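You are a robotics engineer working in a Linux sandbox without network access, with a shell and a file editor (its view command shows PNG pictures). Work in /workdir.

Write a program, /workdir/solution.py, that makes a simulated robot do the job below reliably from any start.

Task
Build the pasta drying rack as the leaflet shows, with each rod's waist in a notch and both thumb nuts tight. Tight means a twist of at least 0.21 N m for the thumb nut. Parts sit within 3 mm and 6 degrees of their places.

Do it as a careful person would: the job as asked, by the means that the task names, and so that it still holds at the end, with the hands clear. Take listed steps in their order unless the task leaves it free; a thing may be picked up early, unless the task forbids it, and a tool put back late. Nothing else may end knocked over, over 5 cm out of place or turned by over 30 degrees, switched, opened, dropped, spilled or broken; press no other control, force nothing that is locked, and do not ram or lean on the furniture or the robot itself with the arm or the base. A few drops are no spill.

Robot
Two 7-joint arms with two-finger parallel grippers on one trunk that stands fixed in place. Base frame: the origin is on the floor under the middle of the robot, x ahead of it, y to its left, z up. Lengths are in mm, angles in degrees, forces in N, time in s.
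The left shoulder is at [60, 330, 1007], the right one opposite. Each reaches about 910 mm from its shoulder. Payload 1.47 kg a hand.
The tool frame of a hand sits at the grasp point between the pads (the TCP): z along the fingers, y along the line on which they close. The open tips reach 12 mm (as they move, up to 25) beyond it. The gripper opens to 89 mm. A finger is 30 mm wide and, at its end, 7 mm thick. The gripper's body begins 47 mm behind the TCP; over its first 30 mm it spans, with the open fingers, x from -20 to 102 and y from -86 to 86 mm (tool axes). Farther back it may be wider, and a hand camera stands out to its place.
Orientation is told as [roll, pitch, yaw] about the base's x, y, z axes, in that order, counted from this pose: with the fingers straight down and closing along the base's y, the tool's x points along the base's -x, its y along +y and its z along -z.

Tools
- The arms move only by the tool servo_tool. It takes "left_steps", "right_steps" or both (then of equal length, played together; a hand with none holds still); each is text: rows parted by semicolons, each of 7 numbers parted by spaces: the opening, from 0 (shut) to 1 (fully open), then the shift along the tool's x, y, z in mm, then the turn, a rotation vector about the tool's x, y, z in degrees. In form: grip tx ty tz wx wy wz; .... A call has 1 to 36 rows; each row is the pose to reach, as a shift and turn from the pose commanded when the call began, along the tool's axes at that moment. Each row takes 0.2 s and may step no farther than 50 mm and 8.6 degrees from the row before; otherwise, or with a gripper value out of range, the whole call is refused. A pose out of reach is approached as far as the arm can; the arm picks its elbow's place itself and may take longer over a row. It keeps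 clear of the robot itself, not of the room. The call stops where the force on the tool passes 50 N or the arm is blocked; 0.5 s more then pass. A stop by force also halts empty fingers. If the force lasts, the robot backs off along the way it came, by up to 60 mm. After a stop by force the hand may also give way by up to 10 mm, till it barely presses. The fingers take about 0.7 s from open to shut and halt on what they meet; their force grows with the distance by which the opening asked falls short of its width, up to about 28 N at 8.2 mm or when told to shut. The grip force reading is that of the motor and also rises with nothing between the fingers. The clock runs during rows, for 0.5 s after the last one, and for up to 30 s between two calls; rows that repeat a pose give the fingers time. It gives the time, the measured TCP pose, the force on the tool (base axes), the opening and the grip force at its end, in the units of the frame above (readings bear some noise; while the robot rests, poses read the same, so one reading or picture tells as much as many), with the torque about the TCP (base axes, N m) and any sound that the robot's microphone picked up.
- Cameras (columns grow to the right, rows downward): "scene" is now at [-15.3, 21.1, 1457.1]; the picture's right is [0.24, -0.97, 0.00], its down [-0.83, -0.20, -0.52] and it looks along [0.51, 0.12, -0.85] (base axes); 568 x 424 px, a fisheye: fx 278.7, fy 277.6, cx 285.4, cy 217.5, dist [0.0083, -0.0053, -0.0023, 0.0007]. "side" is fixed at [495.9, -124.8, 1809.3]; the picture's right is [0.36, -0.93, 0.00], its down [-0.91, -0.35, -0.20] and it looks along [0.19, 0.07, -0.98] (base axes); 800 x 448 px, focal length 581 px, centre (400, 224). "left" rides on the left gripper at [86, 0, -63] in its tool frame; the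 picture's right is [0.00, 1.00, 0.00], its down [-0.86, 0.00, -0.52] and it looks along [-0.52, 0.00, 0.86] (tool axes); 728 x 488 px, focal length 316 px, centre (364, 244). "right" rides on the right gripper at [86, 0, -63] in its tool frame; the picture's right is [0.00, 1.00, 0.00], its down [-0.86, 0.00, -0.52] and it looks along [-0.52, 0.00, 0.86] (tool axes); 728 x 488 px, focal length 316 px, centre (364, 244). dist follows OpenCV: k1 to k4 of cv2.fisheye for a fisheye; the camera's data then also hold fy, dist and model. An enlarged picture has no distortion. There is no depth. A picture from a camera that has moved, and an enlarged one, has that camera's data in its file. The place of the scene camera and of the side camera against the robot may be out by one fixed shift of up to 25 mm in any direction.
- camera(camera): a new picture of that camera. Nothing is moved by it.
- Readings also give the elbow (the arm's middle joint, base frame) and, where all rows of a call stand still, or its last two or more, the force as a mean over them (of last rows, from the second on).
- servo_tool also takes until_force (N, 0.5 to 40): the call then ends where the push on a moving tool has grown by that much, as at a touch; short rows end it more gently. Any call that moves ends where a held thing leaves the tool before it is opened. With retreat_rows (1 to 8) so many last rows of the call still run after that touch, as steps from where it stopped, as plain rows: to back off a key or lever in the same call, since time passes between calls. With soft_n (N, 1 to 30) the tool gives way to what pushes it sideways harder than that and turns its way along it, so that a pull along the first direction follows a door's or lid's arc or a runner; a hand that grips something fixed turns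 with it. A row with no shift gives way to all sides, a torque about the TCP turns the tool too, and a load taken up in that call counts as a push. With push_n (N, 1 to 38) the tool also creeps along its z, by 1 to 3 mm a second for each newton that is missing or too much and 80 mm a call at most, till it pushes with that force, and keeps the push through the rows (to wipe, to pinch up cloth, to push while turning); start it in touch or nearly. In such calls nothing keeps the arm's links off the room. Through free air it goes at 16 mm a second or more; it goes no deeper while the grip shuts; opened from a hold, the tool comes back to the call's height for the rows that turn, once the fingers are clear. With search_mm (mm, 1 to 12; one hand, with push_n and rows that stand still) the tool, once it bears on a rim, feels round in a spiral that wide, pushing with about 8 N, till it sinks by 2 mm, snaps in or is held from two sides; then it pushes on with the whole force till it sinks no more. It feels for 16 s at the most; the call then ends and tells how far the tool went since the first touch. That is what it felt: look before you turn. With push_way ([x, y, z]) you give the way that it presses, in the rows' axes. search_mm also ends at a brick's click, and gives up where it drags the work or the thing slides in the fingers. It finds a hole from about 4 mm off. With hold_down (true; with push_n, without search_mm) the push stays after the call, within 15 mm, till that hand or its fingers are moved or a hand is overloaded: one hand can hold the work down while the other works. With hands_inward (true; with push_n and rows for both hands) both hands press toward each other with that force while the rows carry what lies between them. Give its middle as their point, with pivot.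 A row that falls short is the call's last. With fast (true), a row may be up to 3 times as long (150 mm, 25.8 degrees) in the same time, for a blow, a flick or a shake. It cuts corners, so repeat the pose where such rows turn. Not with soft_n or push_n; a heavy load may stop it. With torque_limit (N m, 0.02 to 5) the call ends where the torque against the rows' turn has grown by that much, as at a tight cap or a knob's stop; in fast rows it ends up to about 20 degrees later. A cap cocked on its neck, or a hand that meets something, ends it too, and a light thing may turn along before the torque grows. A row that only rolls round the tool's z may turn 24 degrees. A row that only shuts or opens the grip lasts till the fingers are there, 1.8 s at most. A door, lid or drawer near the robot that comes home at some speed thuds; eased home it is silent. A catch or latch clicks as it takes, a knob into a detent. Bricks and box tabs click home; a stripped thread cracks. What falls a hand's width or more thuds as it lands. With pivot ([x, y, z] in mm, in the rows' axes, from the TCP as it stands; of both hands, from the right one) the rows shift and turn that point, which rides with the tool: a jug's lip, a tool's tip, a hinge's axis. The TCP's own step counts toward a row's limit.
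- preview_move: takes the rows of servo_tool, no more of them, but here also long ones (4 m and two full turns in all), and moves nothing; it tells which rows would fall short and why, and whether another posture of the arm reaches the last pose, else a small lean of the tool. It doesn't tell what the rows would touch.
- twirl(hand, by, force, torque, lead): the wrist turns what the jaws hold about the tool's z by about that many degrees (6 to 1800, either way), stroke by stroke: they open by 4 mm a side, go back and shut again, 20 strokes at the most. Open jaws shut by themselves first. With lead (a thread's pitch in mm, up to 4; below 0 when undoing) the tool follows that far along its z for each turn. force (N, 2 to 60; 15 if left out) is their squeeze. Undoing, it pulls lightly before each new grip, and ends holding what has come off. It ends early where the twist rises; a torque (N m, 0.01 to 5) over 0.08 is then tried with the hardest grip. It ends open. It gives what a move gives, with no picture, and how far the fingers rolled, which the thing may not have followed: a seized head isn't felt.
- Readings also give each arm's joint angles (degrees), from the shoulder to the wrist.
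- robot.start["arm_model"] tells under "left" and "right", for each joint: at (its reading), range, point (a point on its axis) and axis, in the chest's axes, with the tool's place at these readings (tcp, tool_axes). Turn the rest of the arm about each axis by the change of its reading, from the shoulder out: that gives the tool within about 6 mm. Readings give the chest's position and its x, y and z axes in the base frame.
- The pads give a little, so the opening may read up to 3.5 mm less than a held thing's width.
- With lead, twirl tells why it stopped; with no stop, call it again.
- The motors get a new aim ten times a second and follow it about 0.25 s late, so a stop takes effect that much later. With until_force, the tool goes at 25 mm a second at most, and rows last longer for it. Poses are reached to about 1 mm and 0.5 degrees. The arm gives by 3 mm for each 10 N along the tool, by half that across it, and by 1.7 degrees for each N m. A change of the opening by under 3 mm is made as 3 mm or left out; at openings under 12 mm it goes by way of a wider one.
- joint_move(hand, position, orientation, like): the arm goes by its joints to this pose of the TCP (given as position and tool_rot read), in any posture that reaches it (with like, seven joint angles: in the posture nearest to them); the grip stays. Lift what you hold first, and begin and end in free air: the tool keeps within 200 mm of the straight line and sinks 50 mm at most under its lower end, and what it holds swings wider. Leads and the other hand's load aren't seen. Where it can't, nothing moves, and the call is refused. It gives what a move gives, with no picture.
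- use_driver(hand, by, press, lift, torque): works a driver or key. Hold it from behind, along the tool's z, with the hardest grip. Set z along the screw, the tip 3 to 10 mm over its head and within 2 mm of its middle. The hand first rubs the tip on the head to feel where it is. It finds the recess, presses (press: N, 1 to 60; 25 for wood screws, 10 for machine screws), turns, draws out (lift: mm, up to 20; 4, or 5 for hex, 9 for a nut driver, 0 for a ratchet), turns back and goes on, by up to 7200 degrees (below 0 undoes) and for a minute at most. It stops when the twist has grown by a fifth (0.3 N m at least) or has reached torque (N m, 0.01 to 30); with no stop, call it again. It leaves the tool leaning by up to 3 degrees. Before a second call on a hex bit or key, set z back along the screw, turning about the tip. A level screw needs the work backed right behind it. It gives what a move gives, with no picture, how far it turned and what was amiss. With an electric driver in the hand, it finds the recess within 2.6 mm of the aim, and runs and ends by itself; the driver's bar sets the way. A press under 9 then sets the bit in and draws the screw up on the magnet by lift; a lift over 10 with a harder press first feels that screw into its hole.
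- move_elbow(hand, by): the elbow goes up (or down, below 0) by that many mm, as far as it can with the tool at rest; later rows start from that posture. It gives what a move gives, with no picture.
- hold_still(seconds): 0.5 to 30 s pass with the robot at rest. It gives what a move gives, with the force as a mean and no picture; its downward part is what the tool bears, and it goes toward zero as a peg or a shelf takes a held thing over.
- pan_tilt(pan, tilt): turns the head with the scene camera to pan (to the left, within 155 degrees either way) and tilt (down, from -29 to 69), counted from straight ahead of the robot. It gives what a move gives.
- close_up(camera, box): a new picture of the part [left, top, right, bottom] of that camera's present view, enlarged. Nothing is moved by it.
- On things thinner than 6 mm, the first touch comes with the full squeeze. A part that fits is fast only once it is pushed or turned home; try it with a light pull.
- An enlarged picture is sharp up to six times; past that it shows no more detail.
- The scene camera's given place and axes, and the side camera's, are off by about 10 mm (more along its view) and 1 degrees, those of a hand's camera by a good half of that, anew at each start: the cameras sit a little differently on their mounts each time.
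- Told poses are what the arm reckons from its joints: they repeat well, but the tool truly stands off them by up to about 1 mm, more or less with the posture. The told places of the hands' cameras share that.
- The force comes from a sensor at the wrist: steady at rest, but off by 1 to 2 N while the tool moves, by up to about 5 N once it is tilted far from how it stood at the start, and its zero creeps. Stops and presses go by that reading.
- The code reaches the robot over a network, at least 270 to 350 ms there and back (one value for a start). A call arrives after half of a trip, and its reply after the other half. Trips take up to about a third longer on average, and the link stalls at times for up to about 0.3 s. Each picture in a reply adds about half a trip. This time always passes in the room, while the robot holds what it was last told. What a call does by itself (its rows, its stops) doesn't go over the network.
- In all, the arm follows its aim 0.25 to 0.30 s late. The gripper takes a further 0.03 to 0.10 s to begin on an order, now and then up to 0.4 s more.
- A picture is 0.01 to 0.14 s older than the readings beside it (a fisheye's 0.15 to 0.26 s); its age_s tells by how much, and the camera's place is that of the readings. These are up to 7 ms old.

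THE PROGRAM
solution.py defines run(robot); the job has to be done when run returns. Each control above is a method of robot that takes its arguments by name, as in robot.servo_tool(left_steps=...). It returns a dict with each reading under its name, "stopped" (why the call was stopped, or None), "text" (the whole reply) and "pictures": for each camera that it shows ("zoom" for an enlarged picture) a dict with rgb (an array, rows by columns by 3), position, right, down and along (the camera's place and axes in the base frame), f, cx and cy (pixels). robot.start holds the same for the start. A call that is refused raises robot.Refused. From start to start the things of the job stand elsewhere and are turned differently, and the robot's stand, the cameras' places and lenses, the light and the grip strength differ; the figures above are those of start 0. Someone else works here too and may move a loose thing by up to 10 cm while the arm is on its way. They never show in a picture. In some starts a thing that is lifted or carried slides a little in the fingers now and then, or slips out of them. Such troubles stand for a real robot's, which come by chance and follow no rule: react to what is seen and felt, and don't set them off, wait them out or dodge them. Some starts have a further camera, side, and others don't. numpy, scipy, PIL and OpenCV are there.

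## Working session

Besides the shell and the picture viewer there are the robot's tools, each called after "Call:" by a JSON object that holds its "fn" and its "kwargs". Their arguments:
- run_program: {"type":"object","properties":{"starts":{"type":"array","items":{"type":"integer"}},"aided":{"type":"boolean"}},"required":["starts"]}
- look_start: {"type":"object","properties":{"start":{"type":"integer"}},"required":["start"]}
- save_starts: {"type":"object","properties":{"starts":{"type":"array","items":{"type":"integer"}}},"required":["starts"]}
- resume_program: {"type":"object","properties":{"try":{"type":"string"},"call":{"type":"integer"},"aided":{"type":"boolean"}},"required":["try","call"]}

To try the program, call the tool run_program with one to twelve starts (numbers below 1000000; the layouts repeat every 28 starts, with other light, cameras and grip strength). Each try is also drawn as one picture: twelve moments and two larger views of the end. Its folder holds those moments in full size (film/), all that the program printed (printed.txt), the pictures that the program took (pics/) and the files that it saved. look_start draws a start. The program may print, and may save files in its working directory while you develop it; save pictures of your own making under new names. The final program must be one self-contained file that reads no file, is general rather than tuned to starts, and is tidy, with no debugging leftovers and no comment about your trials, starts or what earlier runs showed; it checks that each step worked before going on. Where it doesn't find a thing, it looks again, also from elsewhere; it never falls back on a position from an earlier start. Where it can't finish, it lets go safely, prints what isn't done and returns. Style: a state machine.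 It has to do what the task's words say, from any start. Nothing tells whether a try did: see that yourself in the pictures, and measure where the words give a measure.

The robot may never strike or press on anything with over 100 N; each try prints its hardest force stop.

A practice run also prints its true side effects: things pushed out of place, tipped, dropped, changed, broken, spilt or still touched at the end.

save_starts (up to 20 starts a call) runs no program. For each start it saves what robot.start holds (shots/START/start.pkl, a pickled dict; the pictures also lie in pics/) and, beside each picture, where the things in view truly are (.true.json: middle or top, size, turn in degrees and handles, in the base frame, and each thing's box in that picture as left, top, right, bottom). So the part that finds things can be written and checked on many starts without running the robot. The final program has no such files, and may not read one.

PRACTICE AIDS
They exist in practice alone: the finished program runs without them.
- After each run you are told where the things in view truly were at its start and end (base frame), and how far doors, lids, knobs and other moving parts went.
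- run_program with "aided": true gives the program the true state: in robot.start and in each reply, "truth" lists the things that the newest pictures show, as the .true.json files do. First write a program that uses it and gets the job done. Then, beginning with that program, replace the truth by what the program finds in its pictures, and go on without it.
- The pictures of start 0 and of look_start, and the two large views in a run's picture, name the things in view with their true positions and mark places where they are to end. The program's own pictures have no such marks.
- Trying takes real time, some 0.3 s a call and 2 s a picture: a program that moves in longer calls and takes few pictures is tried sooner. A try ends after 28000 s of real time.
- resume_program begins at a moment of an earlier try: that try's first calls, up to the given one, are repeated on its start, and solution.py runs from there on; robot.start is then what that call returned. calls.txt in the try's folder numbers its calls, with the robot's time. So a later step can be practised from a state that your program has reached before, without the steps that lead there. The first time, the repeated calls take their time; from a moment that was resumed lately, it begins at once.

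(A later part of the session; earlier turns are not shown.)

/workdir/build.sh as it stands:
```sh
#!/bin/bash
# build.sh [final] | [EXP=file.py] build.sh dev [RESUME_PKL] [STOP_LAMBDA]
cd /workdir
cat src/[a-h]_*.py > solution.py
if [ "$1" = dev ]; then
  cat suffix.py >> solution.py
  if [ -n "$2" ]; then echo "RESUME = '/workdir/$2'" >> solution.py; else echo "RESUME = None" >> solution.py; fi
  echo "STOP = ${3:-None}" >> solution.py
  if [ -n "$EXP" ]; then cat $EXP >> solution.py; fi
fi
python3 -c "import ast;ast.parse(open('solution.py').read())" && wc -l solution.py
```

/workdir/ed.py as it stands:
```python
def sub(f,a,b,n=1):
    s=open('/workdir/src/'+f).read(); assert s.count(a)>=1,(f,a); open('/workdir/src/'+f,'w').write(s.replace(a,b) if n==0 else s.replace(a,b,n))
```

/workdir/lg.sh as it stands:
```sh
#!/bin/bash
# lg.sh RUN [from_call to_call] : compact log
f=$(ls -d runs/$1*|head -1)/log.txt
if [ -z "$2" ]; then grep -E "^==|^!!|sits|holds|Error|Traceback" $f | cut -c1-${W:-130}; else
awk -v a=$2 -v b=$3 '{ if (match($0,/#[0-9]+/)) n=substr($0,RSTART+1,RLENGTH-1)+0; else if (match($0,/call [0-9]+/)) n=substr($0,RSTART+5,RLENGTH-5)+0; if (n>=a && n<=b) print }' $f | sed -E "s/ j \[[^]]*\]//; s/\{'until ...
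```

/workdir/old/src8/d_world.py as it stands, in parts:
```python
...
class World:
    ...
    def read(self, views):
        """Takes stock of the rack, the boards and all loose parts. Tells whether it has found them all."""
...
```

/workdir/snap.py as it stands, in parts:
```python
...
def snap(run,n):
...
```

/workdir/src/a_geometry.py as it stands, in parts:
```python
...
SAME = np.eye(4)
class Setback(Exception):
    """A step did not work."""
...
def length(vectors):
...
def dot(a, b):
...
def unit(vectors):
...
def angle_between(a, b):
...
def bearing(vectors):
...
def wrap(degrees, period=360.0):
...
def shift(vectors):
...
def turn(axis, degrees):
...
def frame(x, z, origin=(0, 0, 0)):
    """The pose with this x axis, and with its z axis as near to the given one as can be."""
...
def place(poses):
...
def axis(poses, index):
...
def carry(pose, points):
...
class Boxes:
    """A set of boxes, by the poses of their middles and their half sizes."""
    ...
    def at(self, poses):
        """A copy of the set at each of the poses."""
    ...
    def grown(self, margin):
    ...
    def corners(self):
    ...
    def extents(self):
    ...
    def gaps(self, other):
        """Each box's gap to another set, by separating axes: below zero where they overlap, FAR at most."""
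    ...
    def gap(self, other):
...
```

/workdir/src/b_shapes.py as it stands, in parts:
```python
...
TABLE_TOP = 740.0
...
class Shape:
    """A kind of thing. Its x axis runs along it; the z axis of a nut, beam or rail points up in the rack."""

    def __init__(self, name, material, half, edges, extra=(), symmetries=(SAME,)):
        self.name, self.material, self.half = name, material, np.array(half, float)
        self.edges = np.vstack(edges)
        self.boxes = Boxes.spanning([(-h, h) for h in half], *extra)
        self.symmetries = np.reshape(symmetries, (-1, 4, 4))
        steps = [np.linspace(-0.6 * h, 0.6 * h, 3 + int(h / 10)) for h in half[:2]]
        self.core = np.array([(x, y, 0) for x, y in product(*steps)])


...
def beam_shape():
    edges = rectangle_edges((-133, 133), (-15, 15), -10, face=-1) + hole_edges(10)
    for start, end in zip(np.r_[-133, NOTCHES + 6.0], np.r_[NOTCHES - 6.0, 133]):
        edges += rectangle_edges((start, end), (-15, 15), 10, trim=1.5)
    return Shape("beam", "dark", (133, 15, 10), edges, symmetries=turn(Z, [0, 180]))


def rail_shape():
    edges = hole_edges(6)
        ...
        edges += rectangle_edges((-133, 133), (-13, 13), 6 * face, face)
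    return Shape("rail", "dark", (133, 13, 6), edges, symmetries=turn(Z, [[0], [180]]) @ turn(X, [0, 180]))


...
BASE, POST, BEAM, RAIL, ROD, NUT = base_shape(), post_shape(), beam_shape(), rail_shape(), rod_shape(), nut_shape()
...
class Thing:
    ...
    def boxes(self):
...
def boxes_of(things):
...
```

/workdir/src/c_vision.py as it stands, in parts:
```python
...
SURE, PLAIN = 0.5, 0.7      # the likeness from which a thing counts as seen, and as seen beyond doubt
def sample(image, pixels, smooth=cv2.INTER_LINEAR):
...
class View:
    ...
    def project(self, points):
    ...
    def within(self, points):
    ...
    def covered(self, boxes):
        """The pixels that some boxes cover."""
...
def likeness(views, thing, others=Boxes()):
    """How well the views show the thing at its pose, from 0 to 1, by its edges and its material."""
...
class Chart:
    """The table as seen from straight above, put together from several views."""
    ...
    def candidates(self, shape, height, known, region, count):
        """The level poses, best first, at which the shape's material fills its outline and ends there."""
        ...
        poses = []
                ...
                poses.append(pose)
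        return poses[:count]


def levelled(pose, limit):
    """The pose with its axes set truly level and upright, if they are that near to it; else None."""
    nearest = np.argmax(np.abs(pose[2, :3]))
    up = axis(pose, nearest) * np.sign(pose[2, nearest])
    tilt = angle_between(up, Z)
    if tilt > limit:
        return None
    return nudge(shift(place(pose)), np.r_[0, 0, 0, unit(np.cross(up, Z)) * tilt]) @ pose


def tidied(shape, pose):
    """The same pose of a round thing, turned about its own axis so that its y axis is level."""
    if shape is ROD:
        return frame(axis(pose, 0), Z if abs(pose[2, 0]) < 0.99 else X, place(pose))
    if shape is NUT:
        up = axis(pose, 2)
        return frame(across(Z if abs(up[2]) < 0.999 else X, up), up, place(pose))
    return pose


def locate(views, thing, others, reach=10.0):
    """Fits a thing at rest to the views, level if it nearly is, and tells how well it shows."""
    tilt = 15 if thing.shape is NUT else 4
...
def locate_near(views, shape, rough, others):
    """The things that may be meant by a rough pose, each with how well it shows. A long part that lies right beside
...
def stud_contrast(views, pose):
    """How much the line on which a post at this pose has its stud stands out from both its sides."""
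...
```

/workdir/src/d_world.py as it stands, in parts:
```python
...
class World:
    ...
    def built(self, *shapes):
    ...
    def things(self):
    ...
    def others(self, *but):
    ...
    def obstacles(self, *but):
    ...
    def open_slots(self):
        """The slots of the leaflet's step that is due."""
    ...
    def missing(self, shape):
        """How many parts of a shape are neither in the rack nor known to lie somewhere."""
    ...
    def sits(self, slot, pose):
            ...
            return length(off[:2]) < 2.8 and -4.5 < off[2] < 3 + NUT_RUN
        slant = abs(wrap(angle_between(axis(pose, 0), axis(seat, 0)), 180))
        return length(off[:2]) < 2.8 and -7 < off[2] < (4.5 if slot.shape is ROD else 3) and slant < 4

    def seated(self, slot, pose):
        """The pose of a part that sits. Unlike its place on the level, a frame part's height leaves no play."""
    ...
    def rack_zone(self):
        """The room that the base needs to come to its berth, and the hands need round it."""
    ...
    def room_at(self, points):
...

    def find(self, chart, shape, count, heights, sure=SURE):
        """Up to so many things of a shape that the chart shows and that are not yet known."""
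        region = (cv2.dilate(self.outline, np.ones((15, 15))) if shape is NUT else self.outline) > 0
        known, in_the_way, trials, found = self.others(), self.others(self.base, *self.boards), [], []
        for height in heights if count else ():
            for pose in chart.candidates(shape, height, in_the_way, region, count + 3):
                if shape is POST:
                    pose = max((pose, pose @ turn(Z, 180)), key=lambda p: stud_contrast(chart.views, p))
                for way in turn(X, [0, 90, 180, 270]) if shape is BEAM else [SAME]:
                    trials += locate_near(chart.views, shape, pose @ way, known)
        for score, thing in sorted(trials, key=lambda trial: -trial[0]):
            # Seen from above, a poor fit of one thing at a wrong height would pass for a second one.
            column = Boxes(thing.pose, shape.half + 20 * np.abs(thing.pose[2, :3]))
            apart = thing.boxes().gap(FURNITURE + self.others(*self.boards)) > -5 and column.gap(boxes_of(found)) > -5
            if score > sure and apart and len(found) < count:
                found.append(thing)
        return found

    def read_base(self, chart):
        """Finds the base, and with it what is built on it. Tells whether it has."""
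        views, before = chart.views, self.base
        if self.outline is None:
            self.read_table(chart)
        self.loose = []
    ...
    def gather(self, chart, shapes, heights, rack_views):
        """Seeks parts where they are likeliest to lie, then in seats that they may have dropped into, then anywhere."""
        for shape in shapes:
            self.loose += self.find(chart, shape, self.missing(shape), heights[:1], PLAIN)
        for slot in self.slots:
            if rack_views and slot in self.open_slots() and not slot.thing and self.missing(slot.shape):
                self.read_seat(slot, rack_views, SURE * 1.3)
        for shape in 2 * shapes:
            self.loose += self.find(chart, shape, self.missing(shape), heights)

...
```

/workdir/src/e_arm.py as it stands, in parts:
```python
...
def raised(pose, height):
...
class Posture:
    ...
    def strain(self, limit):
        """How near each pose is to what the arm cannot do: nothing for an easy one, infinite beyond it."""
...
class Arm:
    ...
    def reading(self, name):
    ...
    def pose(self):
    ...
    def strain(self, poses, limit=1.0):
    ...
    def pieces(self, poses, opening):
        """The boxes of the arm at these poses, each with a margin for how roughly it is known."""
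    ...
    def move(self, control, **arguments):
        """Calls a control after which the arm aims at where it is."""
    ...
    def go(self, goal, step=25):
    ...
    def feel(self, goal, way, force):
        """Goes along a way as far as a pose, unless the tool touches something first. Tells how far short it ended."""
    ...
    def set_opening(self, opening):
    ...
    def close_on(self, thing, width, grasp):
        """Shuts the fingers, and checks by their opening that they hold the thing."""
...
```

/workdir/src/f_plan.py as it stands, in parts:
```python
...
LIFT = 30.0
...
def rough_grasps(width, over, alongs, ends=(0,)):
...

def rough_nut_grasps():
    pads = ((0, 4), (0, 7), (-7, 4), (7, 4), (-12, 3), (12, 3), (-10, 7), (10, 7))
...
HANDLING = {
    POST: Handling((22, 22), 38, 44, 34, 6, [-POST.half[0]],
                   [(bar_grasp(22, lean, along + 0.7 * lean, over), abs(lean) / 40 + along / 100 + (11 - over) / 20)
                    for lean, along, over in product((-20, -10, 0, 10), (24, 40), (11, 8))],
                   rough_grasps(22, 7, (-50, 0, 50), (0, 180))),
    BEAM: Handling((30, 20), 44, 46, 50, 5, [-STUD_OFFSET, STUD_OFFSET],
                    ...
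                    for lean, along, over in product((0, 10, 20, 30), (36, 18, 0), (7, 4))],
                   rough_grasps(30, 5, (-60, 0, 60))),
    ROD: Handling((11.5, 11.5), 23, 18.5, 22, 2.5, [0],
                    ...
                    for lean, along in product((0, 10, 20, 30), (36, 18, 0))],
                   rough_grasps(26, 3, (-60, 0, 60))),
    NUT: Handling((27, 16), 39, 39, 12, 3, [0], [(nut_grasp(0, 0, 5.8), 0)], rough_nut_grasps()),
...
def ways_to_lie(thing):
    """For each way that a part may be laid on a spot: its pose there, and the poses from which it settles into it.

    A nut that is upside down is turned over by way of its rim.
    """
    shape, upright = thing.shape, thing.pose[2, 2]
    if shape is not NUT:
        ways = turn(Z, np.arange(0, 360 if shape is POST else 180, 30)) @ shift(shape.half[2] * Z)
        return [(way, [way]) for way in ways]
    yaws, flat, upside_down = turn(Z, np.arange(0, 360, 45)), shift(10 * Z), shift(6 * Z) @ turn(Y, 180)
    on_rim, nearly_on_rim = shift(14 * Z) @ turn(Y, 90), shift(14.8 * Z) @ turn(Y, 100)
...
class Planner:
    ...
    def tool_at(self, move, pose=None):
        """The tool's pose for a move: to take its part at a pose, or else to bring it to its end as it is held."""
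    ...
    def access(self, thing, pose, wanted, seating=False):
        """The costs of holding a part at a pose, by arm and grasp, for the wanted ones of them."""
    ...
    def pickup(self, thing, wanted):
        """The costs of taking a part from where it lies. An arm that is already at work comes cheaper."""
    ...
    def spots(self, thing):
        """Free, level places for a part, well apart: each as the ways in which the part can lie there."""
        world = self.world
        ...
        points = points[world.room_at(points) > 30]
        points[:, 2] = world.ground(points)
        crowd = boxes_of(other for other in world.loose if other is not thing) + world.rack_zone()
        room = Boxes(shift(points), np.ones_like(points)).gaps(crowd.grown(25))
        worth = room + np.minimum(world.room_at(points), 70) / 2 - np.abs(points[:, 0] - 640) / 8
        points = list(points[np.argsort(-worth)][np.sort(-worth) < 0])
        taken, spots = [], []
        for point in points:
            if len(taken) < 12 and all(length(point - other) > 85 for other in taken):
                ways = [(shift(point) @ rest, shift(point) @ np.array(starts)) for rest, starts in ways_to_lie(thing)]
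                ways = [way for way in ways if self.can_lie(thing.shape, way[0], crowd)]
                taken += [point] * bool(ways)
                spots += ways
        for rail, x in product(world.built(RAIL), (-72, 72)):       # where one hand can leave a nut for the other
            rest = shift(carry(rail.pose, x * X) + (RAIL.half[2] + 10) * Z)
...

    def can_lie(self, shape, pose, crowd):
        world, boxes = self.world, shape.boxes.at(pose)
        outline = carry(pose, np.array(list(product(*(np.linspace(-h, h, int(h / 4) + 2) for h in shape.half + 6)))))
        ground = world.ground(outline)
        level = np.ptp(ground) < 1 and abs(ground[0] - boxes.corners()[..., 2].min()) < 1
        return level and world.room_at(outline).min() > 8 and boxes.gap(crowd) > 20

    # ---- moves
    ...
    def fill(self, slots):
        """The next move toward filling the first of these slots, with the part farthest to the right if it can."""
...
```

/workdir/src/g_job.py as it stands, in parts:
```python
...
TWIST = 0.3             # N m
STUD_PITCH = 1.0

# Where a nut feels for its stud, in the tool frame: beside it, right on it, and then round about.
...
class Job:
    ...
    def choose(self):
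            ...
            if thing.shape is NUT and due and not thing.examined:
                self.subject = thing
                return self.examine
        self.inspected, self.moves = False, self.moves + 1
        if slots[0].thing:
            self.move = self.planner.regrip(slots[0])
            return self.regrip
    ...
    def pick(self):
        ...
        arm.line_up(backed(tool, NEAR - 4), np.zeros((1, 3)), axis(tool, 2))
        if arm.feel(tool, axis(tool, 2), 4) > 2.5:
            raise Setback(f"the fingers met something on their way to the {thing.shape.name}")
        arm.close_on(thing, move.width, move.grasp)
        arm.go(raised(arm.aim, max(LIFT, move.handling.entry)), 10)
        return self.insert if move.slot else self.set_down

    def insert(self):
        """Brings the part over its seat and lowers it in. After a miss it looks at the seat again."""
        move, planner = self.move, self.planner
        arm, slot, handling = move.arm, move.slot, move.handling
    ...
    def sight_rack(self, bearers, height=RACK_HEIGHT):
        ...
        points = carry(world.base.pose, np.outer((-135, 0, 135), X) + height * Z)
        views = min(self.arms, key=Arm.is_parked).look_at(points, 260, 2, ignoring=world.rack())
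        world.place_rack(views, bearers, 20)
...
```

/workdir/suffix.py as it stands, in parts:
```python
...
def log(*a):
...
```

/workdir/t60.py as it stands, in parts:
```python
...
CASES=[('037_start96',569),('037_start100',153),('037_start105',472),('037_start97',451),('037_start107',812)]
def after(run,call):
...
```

```bash
cd /workdir && cp -r src old/src10 && python3 - <<'E'
from ed import sub
# rolls
sub('b_shapes.py','''    """A kind of thing. Its x axis runs along it; the z axis of a nut, beam or rail points up in the rack."""

    def __init__(self, name, material, half, edges, extra=(), symmetries=(SAME,)):
        self.name, self.material, self.half = name, material, np.array(half, float)
''','''    """A kind of thing. Its x axis runs along it; the z axis of a nut, beam or rail points up in the rack.

    Its symmetries leave it as it is, and its rolls are the different ways in which it can lie.
    """

    def __init__(self, name, material, half, edges, extra=(), symmetries=(SAME,), rolls=(0,)):
        self.name, self.material, self.half, self.rolls = name, material, np.array(half, float), turn(X, rolls)
''')
sub('b_shapes.py','''edges, symmetries=turn(Z, [0, 180]))''','''edges, (), turn(Z, [0, 180]), (0, 90, 180, 270))''')
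sub('b_shapes.py','''edges, symmetries=turn(Z, [[0], [180]]) @ turn(X, [0, 180]))''','''edges, (), turn(Z, [[0], [180]]) @ turn(X, [0, 180]), (0, 90))''')
sub('d_world.py','''                for way in turn(X, [0, 90, 180, 270]) if shape is BEAM else [SAME]:
''','''                for way in shape.rolls:
''')
sub('d_world.py','''        slant = abs(wrap(angle_between(axis(pose, 0), axis(seat, 0)), 180))
        return length(off[:2]) < 2.8 and -7 < off[2] < (4.5 if slot.shape is ROD else 3) and slant < 4
''','''        slant = abs(wrap(angle_between(axis(pose, 0), axis(seat, 0)), 180))
        play = 8 if slot.shape is POST else 2.8     # till the beam is on, a post can lean in its mortise
        return length(off[:2]) < play and -7 < off[2] < (4.5 if slot.shape is ROD else 3) and slant < 4.5
''')
sub('g_job.py','ignoring=world.rack())','ignoring=world.things())')
sub('f_plan.py','''def rough_nut_grasps():''','''def side_grasps(width):
    """For a flat bar that has come to lie on its side: by its upper edge, so that it can be tipped over."""
    return [(turn(X, side) @ grasp, cost) for side in (-90, 90) for grasp, cost in rough_grasps(width, -3, (-60, 0, 60))]


def rough_nut_grasps():''')
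sub('f_plan.py','rough_grasps(30, 5, (-60, 0, 60))),','rough_grasps(30, 5, (-60, 0, 60)) + side_grasps(20)),')
sub('f_plan.py','rough_grasps(26, 3, (-60, 0, 60))),','rough_grasps(26, 3, (-60, 0, 60)) + side_grasps(12)),')
sub('f_plan.py','''    A nut that is upside down is turned over by way of its rim.
    """
    shape, upright = thing.shape, thing.pose[2, 2]
    if shape is not NUT:
        ways = turn(Z, np.arange(0, 360 if shape is POST else 180, 30)) @ shift(shape.half[2] * Z)
        return [(way, [way]) for way in ways]
''','''    A flat bar on its side is let go once it is tipped past its balance. A nut that is upside down is turned over
    by way of its rim.
    """
    shape, upright = thing.shape, thing.pose[2, 2]
    if shape is not NUT:
        starts = [shift(shape.half[2] * Z)]
        if shape in (BEAM, RAIL) and abs(upright) < 0.7:
            tipped = turn(X, (bearing(shape.half[:0:-1]) - 11) * np.array([-1, 1]))
            starts += list(raised(tipped, shape.boxes.at(tipped).extents()[:, 2] + 3))
        return [(yaw @ starts[0], yaw @ starts) for yaw in turn(Z, np.arange(0, 360 if shape is POST else 180, 30))]
''')
sub('g_job.py','''        self.subject = thing
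        return self.examine

    def examine''','''        self.subject = thing
        topples = thing.shape in (BEAM, RAIL) and levelled(thing.pose, 20) is None
        return self.survey if topples else self.examine

    def examine''')
sub('g_job.py','''        arm.close_on(thing, move.width, move.grasp)
        arm.go(raised(arm.aim, max(LIFT, move.handling.entry)), 10)
''','''        arm.close_on(thing, move.width, move.grasp)
        arm.go(raised(arm.aim, max(LIFT, move.handling.entry)), 10)
        if arm.reading("force")[2] < unladen - HEAVIEST:
            arm.go(arm.taken_at, 10)
            arm.set_opening(move.handling.opening)
            raise Setback(f"the {thing.shape.name} does not come free")
''')
sub('g_job.py','''        if arm.feel(tool, axis(tool, 2), 4) > 2.5:
            raise Setback(f"the fingers met something on their way to the {thing''','''        unladen = arm.reading("force")[2]
        if arm.feel(tool, axis(tool, 2), 4) > 2.5:
            raise Setback(f"the fingers met something on their way to the {thing''')
sub('g_job.py','''STUD_PITCH = 1.0
''','''HEAVIEST = 5.0          # N: a part that seems to weigh more is caught on something
STUD_PITCH = 1.0
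''')
E
python3 - <<'E'
import re,glob
# force change over the lift in earlier picks
import numpy as np
out={}
for f in glob.glob('/workdir/runs/03[67]_*/log.txt'):
    for seg in open(f).read().split('\n== ')[1:]:
        if seg.startswith('pick') and 'SETBACK' not in seg:
            F=re.findall(r'F \[[-\d.]+, [-\d.]+, ([-\d.]+)\]',seg)
            if len(F)>4: out.setdefault(seg.split()[6],[]).append(float(F[-1])-float(F[-4]))
for k,v in out.items(): print(k,len(v),np.sort(v)[:3].round(1),np.median(v).round(1))
E
cat > t65.py <<'E'
from t60 import *
for run,call in CASES[3:5]:
    W,ch,rack=after(run,call);W.loose=[t for t in W.loose if t.shape is not RAIL]
    for vs in (ch.views[:5],):
        t0=time.time();f=W.find(Chart(vs),RAIL,1,[TABLE_TOP+32],PLAIN)
        print(run,len(vs),[(pp(t.pose),round(likeness(vs,t,W.others()),2)) for t in f],round(time.time()-t0))
    if f:
        W.loose+=f;_,A,P,L=snap(run,call);P.world=W
        for a in A:a.world=W
        t0=time.time();m=P.fill(W.open_slots());print(m and (m.arm.side,m.width,pp(m.pose),np.argmin(np.abs(m.handling.grasps - m.grasp).sum((1, 2)))),round(time.time()-t0))
E
python3 t65.py
```

```text
post 62 [-7.7 -7.1 -1.5] -1.0
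beam 24 [-1.6 -1.5 -1.2] -1.0
rod 197 [-0.9 -0.8 -0.8] -0.3
rail 23 [-1.3 -1.  -0.9] -0.7
nut 73 [-1.3 -1.1 -1.1] -0.7
037_start97 5 [('[ 579.9 -474.7  770.5] x[0.788 0.611 0.081] z[ 0.608 -0.792  0.055]', 0.88)] 11
None 8
037_start107 5 [('[ 603.2 -511.2  765.8] x[ 0.188 -0.982  0.   ] z[-0.982 -0.188  0.   ]', 0.89)] 8
None 9
```

```bash
cd /workdir && python3 - <<'E'
import re,glob
for f in glob.glob('/workdir/runs/03[67]_*/log.txt'):
    for seg in open(f).read().split('\n== ')[1:]:
        if seg.startswith('pick') and 'SETBACK' not in seg:
            F=re.findall(r'F \[[-\d.]+, [-\d.]+, ([-\d.]+)\]',seg)
            if len(F)>4 and float(F[-1])-float(F[-4])<-3: print(f,seg[:100])
E
cat > t66.py <<'E'
from snap import *
for run,call,pose in (('037_start97',451,frame((.788,.611,.081),(.608,-.792,.055),(579.9,-474.7,770.5))),('037_start107',812,frame((.188,-.982,0),(-.982,-.188,0),(603.2,-511.2,765.8)))):
    W,A,P,L=snap(run,call);W.loose=[t for t in W.loose if t.shape is not RAIL];t=Thing(RAIL,pose);W.loose.append(t)
    h=HANDLING[RAIL];ev=np.ones((2,len(h.grasps)),bool);here=P.pickup(t,ev);print(np.argwhere(np.isfinite(here)).tolist())
    sp=P.spots(t);print(len(sp))
    for rest,starts in sp[:3]:
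        print(pp(starts[1]),[np.argwhere(np.isfinite(P.access(t,s,np.isfinite(here)))).tolist() for s in starts[1:]])
        tools=starts[1]@RAIL.symmetries@h.grasps[31]
        for T in tools[tools[:,2,2]<0]: print('  ',axis(T,2).round(2),A[0].strain(T),A[0].pieces(T[None],40)[0].gaps(W.obstacles(t)).round())
    m=P.fill(W.open_slots());print(m and (m.arm.side,m.width,pp(m.pose),np.argmin(np.abs(m.handling.grasps - m.grasp).sum((1, 2)))))
E
python3 t66.py
```

```text
/workdir/runs/037_start100/log.txt pick call 130 real 595 right post -> [ 760. -200.  751.] x[-0.5   -0.866  0.   ] z[0. 0. 1.] g37
  #
/workdir/runs/037_start100/log.txt pick call 224 real 908 right post -> [ 740. -280.  751.] x[-0.866 -0.5    0.   ] z[0. 0. 1.] g38
  #
[[0, 27], [0, 28], [0, 29], [0, 30], [0, 31], [0, 32], [0, 33], [0, 34], [0, 35], [0, 36], [0, 37], [0, 38], [0, 39], [0, 40], [0, 41], [0, 42], [0, 43], [0, 44], [0, 45], [0, 46], [0, 47], [0, 48], [0, 49], [0, 50], [0, 51], [0, 52], [0, 53], [0, 54], [0, 55], [0, 56]]
3
[740.  280.  757.1] x[1. 0. 0.] z[0.    0.811 0.585] [[], []]
   [ 0.    0.58 -0.81] inf [32.  5. 40.  1. 40. 11. 15. 40. 40. 40. 29.]
   [ 0.    0.58 -0.81] inf [ 5. 32.  1. 40. 11. 40. 15. 40. 40. 40. 29.]
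[ 760.  -200.   757.1] x[0. 1. 0.] z[-0.811  0.     0.585] [[], []]
   [-0.58  0.   -0.81] inf [ 32.   5.  40.  13.  40.  23.  37.  19.  40. -30.  40.]
   [-0.58  0.   -0.81] inf [  5.  32.  13.  40.  23.  40.  37.  19.  40. -30.  40.]
[ 780.  -700.   757.1] x[0.866 0.5   0.   ] z[-0.406  0.703  0.585] [[], [[0, 31], [0, 46]]]
   [-0.29  0.51 -0.81] inf [32.  5. 40. 13. 40. 23. 37. 40. 40.  9.  8.]
   [-0.29  0.51 -0.81] inf [ 5. 32. 13. 40. 23. 40. 37. 40. 40.  9. 40.]
None
[[0, 27], [0, 28], [0, 29], [0, 30], [0, 31], [0, 32], [0, 33], [0, 34], [0, 35], [0, 37], [0, 38], [0, 41], [0, 42], [0, 43], [0, 44], [0, 45], [0, 46], [0, 47], [0, 48], [0, 49], [0, 50], [0, 52], [0, 53], [0, 56]]
3
[ 760.  -200.   757.1] x[0. 1. 0.] z[-0.811  0.     0.585] [[], []]
   [-0.58  0.   -0.81] inf [ 32.   5.  40.  13.  40.  23.  37.  19.  40. -30.  40.]
   [-0.58  0.   -0.81] inf [  5.  32.  13.  40.  23.  40.  37.  19.  40. -30.  40.]
[680.  300.  757.1] x[1. 0. 0.] z[0.    0.811 0.585] [[], []]
   [ 0.    0.58 -0.81] inf [32.  5. 40.  2. 40. 11. 25. 40. 40. 40. 29.]
   [ 0.    0.58 -0.81] inf [ 5. 32.  2. 40. 11. 40. 25. 40. 40. 40. 29.]
[780.  300.  757.1] x[1. 0. 0.] z[0.    0.811 0.585] [[], []]
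   [ 0.    0.58 -0.81] inf [32. -9. 40. -9. 40. -5.  9. 40. 40. 40. 29.]
   [ 0.    0.58 -0.81] inf [-9. 32. -9. 40. -5. 40.  9. 40. 40. 40. 40.]
None
```

```bash
cd /workdir && python3 - <<'E'
from ed import sub
sub('f_plan.py','''        """Free, level places for a part, well apart: each as the ways in which the part can lie there."""''','''        """Free places for a part, well apart: each as the ways in which the part can lie there."""''')
sub('f_plan.py','''        points[:, 2] = world.ground(points)
        crowd = boxes_of(other for other in world.loose if other is not thing) + world.rack_zone()
        room = Boxes(shift(points), np.ones_like(points)).gaps(crowd.grown(25))
''','''        crowd = boxes_of(other for other in world.loose if other is not thing) + world.rack_zone()
        room = Boxes(shift(points + np.outer(world.ground(points), Z)), np.ones_like(points)).gaps(crowd.grown(25))
''')
sub('f_plan.py','''        taken, spots = [], []
''','''        taken, spots, ways = [], [], ways_to_lie(thing)
''')
sub('f_plan.py','''                ways = [(shift(point) @ rest, shift(point) @ np.array(starts)) for rest, starts in ways_to_lie(thing)]
                ways = [way for way in ways if self.can_lie(thing.shape, way[0], crowd)]
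                taken += [point] * bool(ways)
                spots += ways
''','''                beds = [(self.bed(thing.shape, point, rest, crowd), rest, starts) for rest, starts in ways]
                beds = [(bed @ rest, bed @ starts) for bed, rest, starts in beds if bed is not None]
                taken += [point] * bool(beds)
                spots += beds
''')
sub('f_plan.py','''    def can_lie(self, shape, pose, crowd):
        world, boxes = self.world, shape.boxes.at(pose)
        outline = carry(pose, np.array(list(product(*(np.linspace(-h, h, int(h / 4) + 2) for h in shape.half + 6)))))
        ground = world.ground(outline)
        level = np.ptp(ground) < 1 and abs(ground[0] - boxes.corners()[..., 2].min()) < 1
        return level and world.room_at(outline).min() > 8 and boxes.gap(crowd) > 20
''','''    def bed(self, shape, point, way, crowd):
        """The ground on which a part would lie firmly and freely at a point, if there is any. A round part needs
        level ground, and a bar has to be borne toward both its ends."""
        steps = [np.linspace(-h, h, int(h / 4) + 2) for h in shape.half + 6]
        outline = carry(shift(point) @ way, np.array(list(product(*steps))))
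        ground = self.world.ground(outline).reshape(len(steps[0]), -1)
        first, _, last = np.array_split(ground > ground.max() - 1, 3)
        firm = np.ptp(ground) < 1 if shape in (ROD, NUT) else (first.any(0) & last.any(0)).all()
        bed = shift(point + ground.max() * Z)
        free = self.world.room_at(outline).min() > 8 and shape.boxes.at(bed @ way).gap(crowd) > 20
        return bed if firm and free else None
''')
E
python3 t66.py | grep -v "^   " | cut -c1-150; head -20 t58.py
```

```text
[[0, 27], [0, 28], [0, 29], [0, 30], [0, 31], [0, 32], [0, 33], [0, 34], [0, 35], [0, 36], [0, 37], [0, 38], [0, 39], [0, 40], [0, 41], [0, 42], [0, 4
13
[660.  120.  769.1] x[0. 1. 0.] z[-0.811  0.     0.585] [[], [[0, 27], [0, 30], [0, 31], [0, 32], [0, 42], [0, 45], [0, 46], [0, 47]]]
[660.  120.  785.1] x[-0.866  0.5    0.   ] z[-0.406 -0.703  0.585] [[], [[0, 29], [0, 30], [0, 44], [0, 45]]]
[ 680.  -520.   777.1] x[1. 0. 0.] z[0.    0.811 0.585] [[[0, 27], [0, 28], [0, 29], [0, 30], [0, 32], [0, 33], [0, 34], [0, 35], [0, 36], [0, 37], [0
('right', 12, '[ 680.  -520.   777.1] x[-0.866  0.5    0.   ] z[0.406 0.703 0.585]', np.int64(31))
[[0, 27], [0, 28], [0, 29], [0, 30], [0, 31], [0, 32], [0, 33], [0, 34], [0, 35], [0, 37], [0, 38], [0, 41], [0, 42], [0, 43], [0, 44], [0, 45], [0, 4
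13
[ 660.  -520.   769.1] x[0. 1. 0.] z[-0.811  0.     0.585] [[], []]
[680.  100.  769.1] x[0. 1. 0.] z[-0.811  0.     0.585] [[], [[0, 32], [0, 47]]]
[680.  200.  785.1] x[1. 0. 0.] z[0.    0.811 0.585] [[[0, 30], [0, 33], [0, 34], [0, 35], [0, 45], [0, 48], [0, 49], [0, 50]], []]
('right', 12, '[ 680.  -420.   777.1] x[1. 0. 0.] z[0.    0.811 0.585]', np.int64(34))
import warnings;warnings.simplefilter('ignore')
from dev import *
import dev
for n in map(int,sys.argv[1:]):
    W=truth_world(n);L,A=fake_arms(W);P=Planner(W,A);out=[];t0=time.time()
    for it in range(30):
        sl=W.open_slots()
        if not sl:break
        m=P.clear(W.rack_zone())
        if not m and W.base.pose[0,3]>BERTH+BERTH_SLACK:
            pl=P.pull();W.base.pose=pl.end;continue
        m=m or P.fill(sl)
        if not m: out.append('STUCK '+str(sl[0]));break
        t_pick=P.tool_at(m,m.thing.pose);a=m.arm
        L.put(a.other,a.other.homes()[0]);L.put(a,raised(t_pick,max(30,m.handling.entry)));a.held,a.hold=m.thing,inverse(m.grasp);L.readings[a.side+'_gripper_width']=m.width
        tool=P.tool_at(m);goal=raised(tool,m.handling.entry if m.slot else 30)
        keys=a.key(a.pose(), a.joints()[6]), a.key(goal);lanes=a.lanes(*keys)
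        ok=[i for i,l in enumerate(lanes) if next(a.free_paths([l],goal,[14]),None) is not None]
        r=next(a.routes(goal),None)
        out.append('%s%s:%s'%(a.side[0],m.thing.shape.name[:2],'NOROUTE' if r is None else '-' if not lanes else 'X' if not ok else '%d.%d'%divmod(ok[0],3)))
```

```bash
cd /workdir && python3 - <<'E'
from ed import sub
sub('c_vision.py','''        return poses[:count]

''','''        return poses[:count]

    def leaning(self, shape, known, supports):
        """The pose in which a long part stands out best, of those with its foot on the table and its side against
        one of some boxes. Many random ones are tried, and then the best of them are varied less and less."""
        dice, half = np.random.default_rng(0), shape.half[0]
        boxes = dice.integers(len(supports.poses), size=60000)
        local = dice.uniform(-1, 1, (len(boxes), 3)) * (supports.halves[boxes] + 10)
        rests = place(supports.poses[boxes] @ shift(local))
        feet = (rests + dice.uniform(-2 * half, 2 * half, rests.shape)) * (1, 1, 0) + (TABLE_TOP + 15) * Z
        ends = np.stack([feet, rests], 1)[(length(rests - feet) < 2 * half) & (rests[:, 2] > TABLE_TOP + 50)]
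        maps = [(view, view.materials[shape.material], 1 - view.covered(view.in_the_way + known)) for view in self.views]
        for spread in (20, 14, 10, 7, 5, 3, 2):
            points = ends[:, :1] + np.linspace(8, 2 * half - 8, 12)[:, None] * unit(ends[:, 1:] - ends[:, :1])
            contrast = np.zeros(len(ends))
            for view, material, shown in maps:
                aside = (shape.half[1] + 8) * unit(np.cross(points - place(view.pose), ends[:, 1:] - ends[:, :1]))
                left, middle, right = (sample(material, view.project(points + way * aside)) for way in (-1, 0, 1))
                seen = view.within(points) * sample(shown, view.project(points))
                contrast += dot(seen, middle - (left + right) / 2 - 0.2)
            best = ends[np.argsort(-contrast)[:200]]
            ends = np.vstack([best, np.repeat(best, 20, 0) + dice.normal(0, spread, (4000, 2, 3)) * ((1, 1, .2), (1, 1, 1))])
        return frame(best[0, 1] - best[0, 0], Z, best[0, 0]) @ shift(half * X)

''')
E
cat > t67.py <<'E'
from t60 import *
W,ch,rack=after(*CASES[0])
for vs in (ch.views[:5],ch.views):
    t0=time.time();p=Chart(vs).leaning(RAIL,W.others(W.base,*W.boards),boxes_of(W.built()));print(pp(p),np.degrees(np.arcsin(p[2,0])).round(),round(time.time()-t0))
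    for roll in range(0,180,30):
        t=Thing(RAIL,p@turn(X,roll));s=locate(vs,t,W.others());print('  ',roll,pp(t.pose),round(s,2))
E
python3 t67.py
```

```text
[ 593.5 -377.7  856.5] x[0.077 0.535 0.842] z[-0.119 -0.833  0.54 ] 57.0 1
   0 [ 589.7 -375.8  854.6] x[0.05  0.542 0.839] z[-0.001 -0.84   0.543] 0.54
   30 [ 590.7 -379.8  848.9] x[0.058 0.542 0.838] z[ 0.382 -0.788  0.483] 0.57
   60 [ 588.3 -374.3  851.1] x[0.052 0.543 0.838] z[ 0.84  -0.478  0.258] 0.39
   90 [ 593.2 -382.6  852.8] x[0.029 0.587 0.809] z[ 0.984 -0.157  0.079] 0.34
   120 [ 590.2 -370.2  848.9] x[0.02  0.593 0.805] z[ 0.907  0.328 -0.265] 0.39
   150 [ 590.2 -375.8  861.7] x[0.032 0.595 0.803] z[ 0.583  0.642 -0.498] 0.36
[ 584.8 -363.2  856.3] x[-0.028  0.619  0.785] z[ 0.036 -0.784  0.619] 52.0 2
   0 [ 586.4 -361.3  859.6] x[0.004 0.625 0.78 ] z[ 0.003 -0.78   0.625] 0.78
   30 [ 586.6 -360.2  859.2] x[0.006 0.634 0.773] z[ 0.329 -0.732  0.597] 0.56
   60 [ 585.9 -360.5  859.3] x[-0.003  0.634  0.773] z[ 0.803 -0.459  0.38 ] 0.49
   90 [ 585.  -362.6  853.8] x[-0.039  0.655  0.755] z[ 0.998 -0.008  0.058] 0.33
   120 [ 586.8 -362.3  855.7] x[-0.015  0.589  0.808] z[ 0.848  0.435 -0.302] 0.38
   150 [ 586.2 -361.7  862.3] x[-0.01   0.636  0.772] z[ 0.31   0.736 -0.602] 0.49
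```

```bash
cd /workdir && python3 - <<'E'
from ed import sub
s=open('src/d_world.py').read()
a=s.index('    def find(self');b=s.index('        for score, thing in sorted(trials')
s=s[:a]+'''    def find(self, chart, shape, count, heights, sure=SURE):
        """Up to so many things of a shape that lie about level at one of some heights, and are not yet known."""
        region = (cv2.dilate(self.outline, np.ones((15, 15))) if shape is NUT else self.outline) > 0
        roughs = [pose @ roll for height in heights if count
                  for pose in chart.candidates(shape, height, self.others(self.base, *self.boards), region, count + 3)
                  for roll in shape.rolls]
        return self.match(chart.views, shape, count, roughs, sure)

    def find_leaning(self, chart, shape):
        """A missing long part that leans against the rack, if there plainly is one."""
        if shape is NUT or not self.missing(shape) or not self.built():
            return []
        rough = chart.leaning(shape, self.others(self.base, *self.boards), boxes_of(self.built()))
        return self.match(chart.views, shape, 1, rough @ turn(X, np.arange(0, 360, 45)), PLAIN)

    def match(self, views, shape, count, roughs, sure):
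        """Up to so many things that the views show, well apart, near some rough poses."""
        trials, found = [], []
        for rough in roughs:
            if shape is POST:
                rough = max((rough, rough @ turn(Z, 180)), key=lambda pose: stud_contrast(views, pose))
            trials += locate_near(views, shape, rough, self.others())
'''+s[b:]
open('src/d_world.py','w').write(s)
sub('d_world.py','''        for shape in 2 * shapes:
''','''        for shape in shapes:
            self.loose += self.find_leaning(chart, shape)
        for shape in 2 * shapes:
''')
sub('c_vision.py','''        maps = [(view, view.materials[shape.material], 1 - view.covered(view.in_the_way + known)) for view in self.views]
        for spread in (20, 14, 10, 7, 5, 3, 2):
            points = ends[:, :1] + np.linspace(8, 2 * half - 8, 12)[:, None] * unit(ends[:, 1:] - ends[:, :1])
            contrast = np.zeros(len(ends))
            for view, material, shown in maps:
                aside = (shape.half[1] + 8) * unit(np.cross(points - place(view.pose), ends[:, 1:] - ends[:, :1]))
                left, middle, right = (sample(material, view.project(points + way * aside)) for way in (-1, 0, 1))
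                seen = view.within(points) * sample(shown, view.project(points))
                contrast += dot(seen, middle - (left + right) / 2 - 0.2)
            best = ends[np.argsort(-contrast)[:200]]
            ends = np.vstack([best, np.repeat(best, 20, 0) + dice.normal(0, spread, (4000, 2, 3)) * ((1, 1, .2), (1, 1, 1))])
''','''        hidden = [view.covered(view.in_the_way + known) for view in self.views]
        for spread in (20, 14, 10, 7, 5, 3, 2):
            along, contrast = unit(np.diff(ends, axis=1)), np.zeros(len(ends))
            points = ends[:, :1] + np.linspace(8, 2 * half - 8, 12)[:, None] * along
            for view, covered in zip(self.views, hidden):
                aside = (shape.half[1] + 8) * unit(np.cross(points - place(view.pose), along))
                left, middle, right = (sample(view.materials[shape.material], view.project(points + way * aside))
                                       for way in (-1, 0, 1))
                seen = view.within(points) * (1 - sample(covered, view.project(points)))
                contrast += dot(seen, middle - (left + right) / 2 - 0.2)
            best = ends[np.argsort(-contrast)[:200]]
            varied = np.repeat(best, 20, 0) + dice.normal(0, spread, (4000, 2, 3)) * ((1, 1, 0.2), (1, 1, 1))
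            ends = np.vstack([best, varied])
''')
sub('f_plan.py','''    return [(turn(X, side) @ grasp, cost) for side in (-90, 90) for grasp, cost in rough_grasps(width, -3, (-60, 0, 60))]
''','''    grasps = rough_grasps(width, -3, (-60, 0, 60))
    return [(side @ grasp, cost) for side in turn(X, [-90, 90]) for grasp, cost in grasps]
''')
E
cat > t67.py <<'E'
from t60 import *
W,ch,rack=after(*CASES[0])
for vs in (ch.views[:5],ch.views):
    t0=time.time();f=W.find_leaning(Chart(vs),RAIL);print([(pp(t.pose),round(likeness(vs,t,W.others()),2)) for t in f],round(time.time()-t0))
W.loose+=f;_,A,P,L=snap(*CASES[0]);P.world=W
for a in A:a.world=W
t0=time.time();m=P.fill(W.open_slots());print(m and (m.arm.side,m.width,m.slot or pp(m.pose),np.argmin(np.abs(m.handling.grasps - m.grasp).sum((1, 2))),pp(P.tool_at(m,m.thing.pose))),round(time.time()-t0))
# no phantoms
for c in CASES[2:4]:
    W,ch,rack=after(*c);print([(pp(t.pose),round(likeness(ch.views,t,W.others()),2)) for t in W.find_leaning(ch,RAIL)])
E
python3 t67.py; awk 'length>120 {print FILENAME": "FNR}' src/[a-h]_*.py
```

```text
[] 7
[('[ 586.4 -361.3  859.6] x[0.004 0.625 0.78 ] z[ 0.003 -0.78   0.625]', 0.78)] 12
('right', 26, <dev.Slot object at 0x7fec5e4083d0>, np.int64(3), '[ 586.4 -393.7  857.9] x[-0.003 -0.751 -0.66 ] z[-0.004  0.66  -0.751]') 0
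[]
[]
```

```bash
cd /workdir && sed -i 's/size=60000/size=40000/' src/c_vision.py && ./build.sh dev runs/037_start107/s0812.pkl "lambda job,name: job.setbacks>=3 or (name=='choose' and job.world.built(RAIL))"
```

```text
2399 solution.py
```

Call:
{"fn": "resume_program", "kwargs": {"try": "037_start107", "call": 812}}

```text
start 107: the program ran to its end; ended at 1514 s after 156 calls; force stops 0; side effects: none; picture: runs/039_start107/film.png
truly, at the start (base frame, mm): pasta rack base middle [747.0, -205.0, 754.0], turned -87.0 degrees; square post middle [709.0, -525.0, 771.0], turned -88.0 degrees; square post middle [711.0, -575.0, 771.0], turned -88.0 degrees; notched beam middle [702.0, -414.0, 770.0], turned 2.0 degrees; clamp rail middle [705.0, -472.0, 766.0], turned 2.0 degrees; drying rod middle [702.0, 239.0, 768.0], turned -84.0 degrees; drying rod middle [706.0, 209.0, 768.0], turned -84.0 degrees; drying rod middle [709.0, 178.0, 768.0], turned -84.0 degrees; drying rod middle [713.0, 147.0, 768.0], turned -84.0 degrees; drying rod middle [716.0, 116.0, 768.0], turned -84.0 degrees; drying rod middle [720.0, 85.0, 768.0], turned -84.0 degrees; drying rod middle [723.0, 55.0, 768.0], turned -84.0 degrees; drying rod middle [727.0, 24.0, 768.0], turned -84.0 degrees; thumb nut middle [569.0, -282.0, 748.0], turned 142.0 degrees; thumb nut middle [816.0, -639.0, 760.0], turned -47.0 degrees
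truly, at the end (base frame, mm): pasta rack base middle [603.0, -207.0, 754.0], turned -90.0 degrees; square post middle [604.0, -89.0, 868.0], turned 0.0 degrees; square post middle [603.0, -325.0, 868.0], turned 90.0 degrees; notched beam middle [603.0, -207.0, 961.0], turned 90.0 degrees; clamp rail middle [603.0, -208.0, 977.0], turned -90.0 degrees; drying rod middle [605.0, -113.0, 966.0], turned -91.0 degrees; drying rod middle [604.0, -140.0, 966.0], turned -88.0 degrees; drying rod middle [604.0, -166.0, 966.0], turned -89.0 degrees; drying rod middle [604.0, -194.0, 966.0], turned -90.0 degrees; drying rod middle [604.0, -221.0, 966.0], turned -90.0 degrees; drying rod middle [604.0, -248.0, 966.0], turned -91.0 degrees; drying rod middle [603.0, -275.0, 966.0], turned -88.0 degrees; drying rod middle [603.0, -301.0, 966.0], turned 88.0 degrees; thumb nut middle [640.0, -700.0, 748.0], turned 150.0 degrees; thumb nut middle [816.0, -639.0, 760.0], turned -47.0 degrees
calls 968 real 298
```

```bash
cd /workdir && ls runs | tail -3 && W=150 ./lg.sh 039_start107 | cut -c1-150
```

```text
037_start99
038_start0
039_start107
== survey call 812 real 0 
    sits rod 1 True [-0.1 -0.4  0.1] 179.7
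    sits rod 2 True [-0.  -0.5  0.2] 177.9
    sits rod 3 True [ 0.6 -0.6  0.6] 179.5
    sits rod 4 True [ 0.7 -0.7  0. ] 179.1
    sits rod 5 True [ 0.3 -0.8  0.2] 179.8
    sits rod 6 True [0.7 0.1 0.1] 179.1
    sits rod 7 True [0.6 0.  0.2] 178.2
    sits rod 8 True [ 0.5 -0.4  0.3] 179.7
== choose call 843 real 58 
== inspect call 843 real 58 
    sits rod 1 True [-0.1 -0.2  0.2] 179.5
    holds rod 1 True like 0.91
    sits rod 2 True [-0.1 -0.4  0.3] 177.9
    holds rod 2 True like 0.90
    sits rod 3 True [ 0.6 -0.6  0.6] 179.5
    holds rod 3 True like 0.91
    sits rod 4 True [ 0.8 -0.7 -0.1] 179.1
    holds rod 4 True like 0.90
    sits rod 5 True [ 0.4 -0.8  0. ] 179.8
    holds rod 5 True like 0.90
    sits rod 6 True [0.6 0.1 0.1] 179.0
    holds rod 6 True like 0.90
    sits rod 7 True [0.5 0.1 0.1] 178.2
    holds rod 7 True like 0.87
    sits rod 8 True [ 0.6 -0.4  0.1] 179.7
    holds rod 8 True like 0.89
== choose call 851 real 79 
== pick call 851 real 84 right rail -> [ 680.  -420.   777.1] x[1. 0. 0.] z[0.    0.811 0.585] g34
== set_down call 867 real 115 
== survey call 879 real 145 
    sits rod 1 True [-0.3 -0.1  0.5] 179.6
    sits rod 2 True [-0.1 -0.3  0.4] 178.0
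    sits rod 3 True [ 0.6 -0.5  0.6] 179.3
    sits rod 4 True [ 0.8 -0.7 -0.2] 179.1
    sits rod 5 True [ 0.5 -0.7 -0.2] 179.6
    sits rod 6 True [0.7 0.2 0.1] 179.0
    sits rod 7 True [0.6 0.1 0. ] 178.2
    sits rod 8 True [ 0.6 -0.3 -0. ] 179.6
== choose call 911 real 192 
== inspect call 911 real 193 
    sits rod 1 True [-0.3 -0.2  0.6] 179.6
    holds rod 1 True like 0.90
    sits rod 2 True [-0.2 -0.4  0.5] 178.0
    holds rod 2 True like 0.91
    sits rod 3 True [ 0.6 -0.7  0.6] 179.5
    holds rod 3 True like 0.90
    sits rod 4 True [ 0.7 -0.7  0.1] 179.1
    holds rod 4 True like 0.88
    sits rod 5 True [ 0.4 -0.8  0.1] 179.8
    holds rod 5 True like 0.90
    sits rod 6 True [0.6 0.1 0.2] 179.1
    holds rod 6 True like 0.90
    sits rod 7 True [0.6 0.  0.1] 178.2
    holds rod 7 True like 0.91
    sits rod 8 True [ 0.5 -0.4  0.3] 179.7
    holds rod 8 True like 0.91
== choose call 919 real 209 
== sight call 919 real 209 
== pick call 938 real 235 right rail -> rail g3
== insert call 954 real 263 
    sits rail True [-0.1 -0.1  0.2] 1.0
== release call 964 real 289 
    sits rail True [-0. -0. -1.] 0.5
    holds rail True like 0.85
== choose call 968 real 298 
```

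```bash
cd /workdir; (timeout 1500 python3 t58.py 0 4 8 9 10 16 18 19 23 24 26 27 > t58.out 2>&1 &) ; ./build.sh dev runs/037_start96/s0569.pkl "lambda job,name: job.setbacks>=3 or (name=='choose' and job.world.built(RAIL))"
```

```text
2399 solution.py
```

Call:
{"fn": "resume_program", "kwargs": {"try": "037_start96", "call": 569}}

```text
start 96: the program ran to its end; ended at 1158 s after 163 calls; force stops 0; side effects: none; picture: runs/040_start96/film.png
truly, at the start (base frame, mm): pasta rack base middle [747.0, -149.0, 754.0], turned -91.0 degrees; square post middle [702.0, -451.0, 771.0], turned -89.0 degrees; square post middle [702.0, -501.0, 771.0], turned -89.0 degrees; notched beam middle [698.0, -339.0, 770.0], turned 1.0 degrees; clamp rail middle [699.0, -397.0, 766.0], turned 1.0 degrees; drying rod middle [696.0, 292.0, 768.0], turned -93.0 degrees; drying rod middle [694.0, 261.0, 768.0], turned -93.0 degrees; drying rod middle [693.0, 230.0, 768.0], turned -93.0 degrees; drying rod middle [691.0, 199.0, 768.0], turned -93.0 degrees; drying rod middle [689.0, 168.0, 768.0], turned -93.0 degrees; drying rod middle [687.0, 137.0, 768.0], turned -93.0 degrees; drying rod middle [685.0, 106.0, 768.0], turned -93.0 degrees; drying rod middle [683.0, 75.0, 768.0], turned -93.0 degrees; thumb nut middle [712.0, -625.0, 748.0], turned -36.0 degrees; thumb nut middle [797.0, -565.0, 760.0], turned 161.0 degrees
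truly, at the end (base frame, mm): pasta rack base middle [603.0, -149.0, 754.0], turned -91.0 degrees; square post middle [601.0, -267.0, 868.0], turned -1.0 degrees; square post middle [605.0, -31.0, 868.0], turned -1.0 degrees; notched beam middle [602.0, -148.0, 961.0], turned 89.0 degrees; clamp rail middle [603.0, -149.0, 977.0], turned -91.0 degrees; drying rod middle [604.0, -54.0, 966.0], turned -91.0 degrees; drying rod middle [603.0, -81.0, 966.0], turned -90.0 degrees; drying rod middle [603.0, -108.0, 966.0], turned -89.0 degrees; drying rod middle [603.0, -135.0, 966.0], turned -90.0 degrees; drying rod middle [602.0, -162.0, 966.0], turned -91.0 degrees; drying rod middle [603.0, -189.0, 966.0], turned -91.0 degrees; drying rod middle [601.0, -216.0, 966.0], turned -89.0 degrees; drying rod middle [602.0, -243.0, 966.0], turned -90.0 degrees; thumb nut middle [712.0, -625.0, 748.0], turned -36.0 degrees; thumb nut middle [797.0, -565.0, 760.0], turned 161.0 degrees
calls 732 real 465
```

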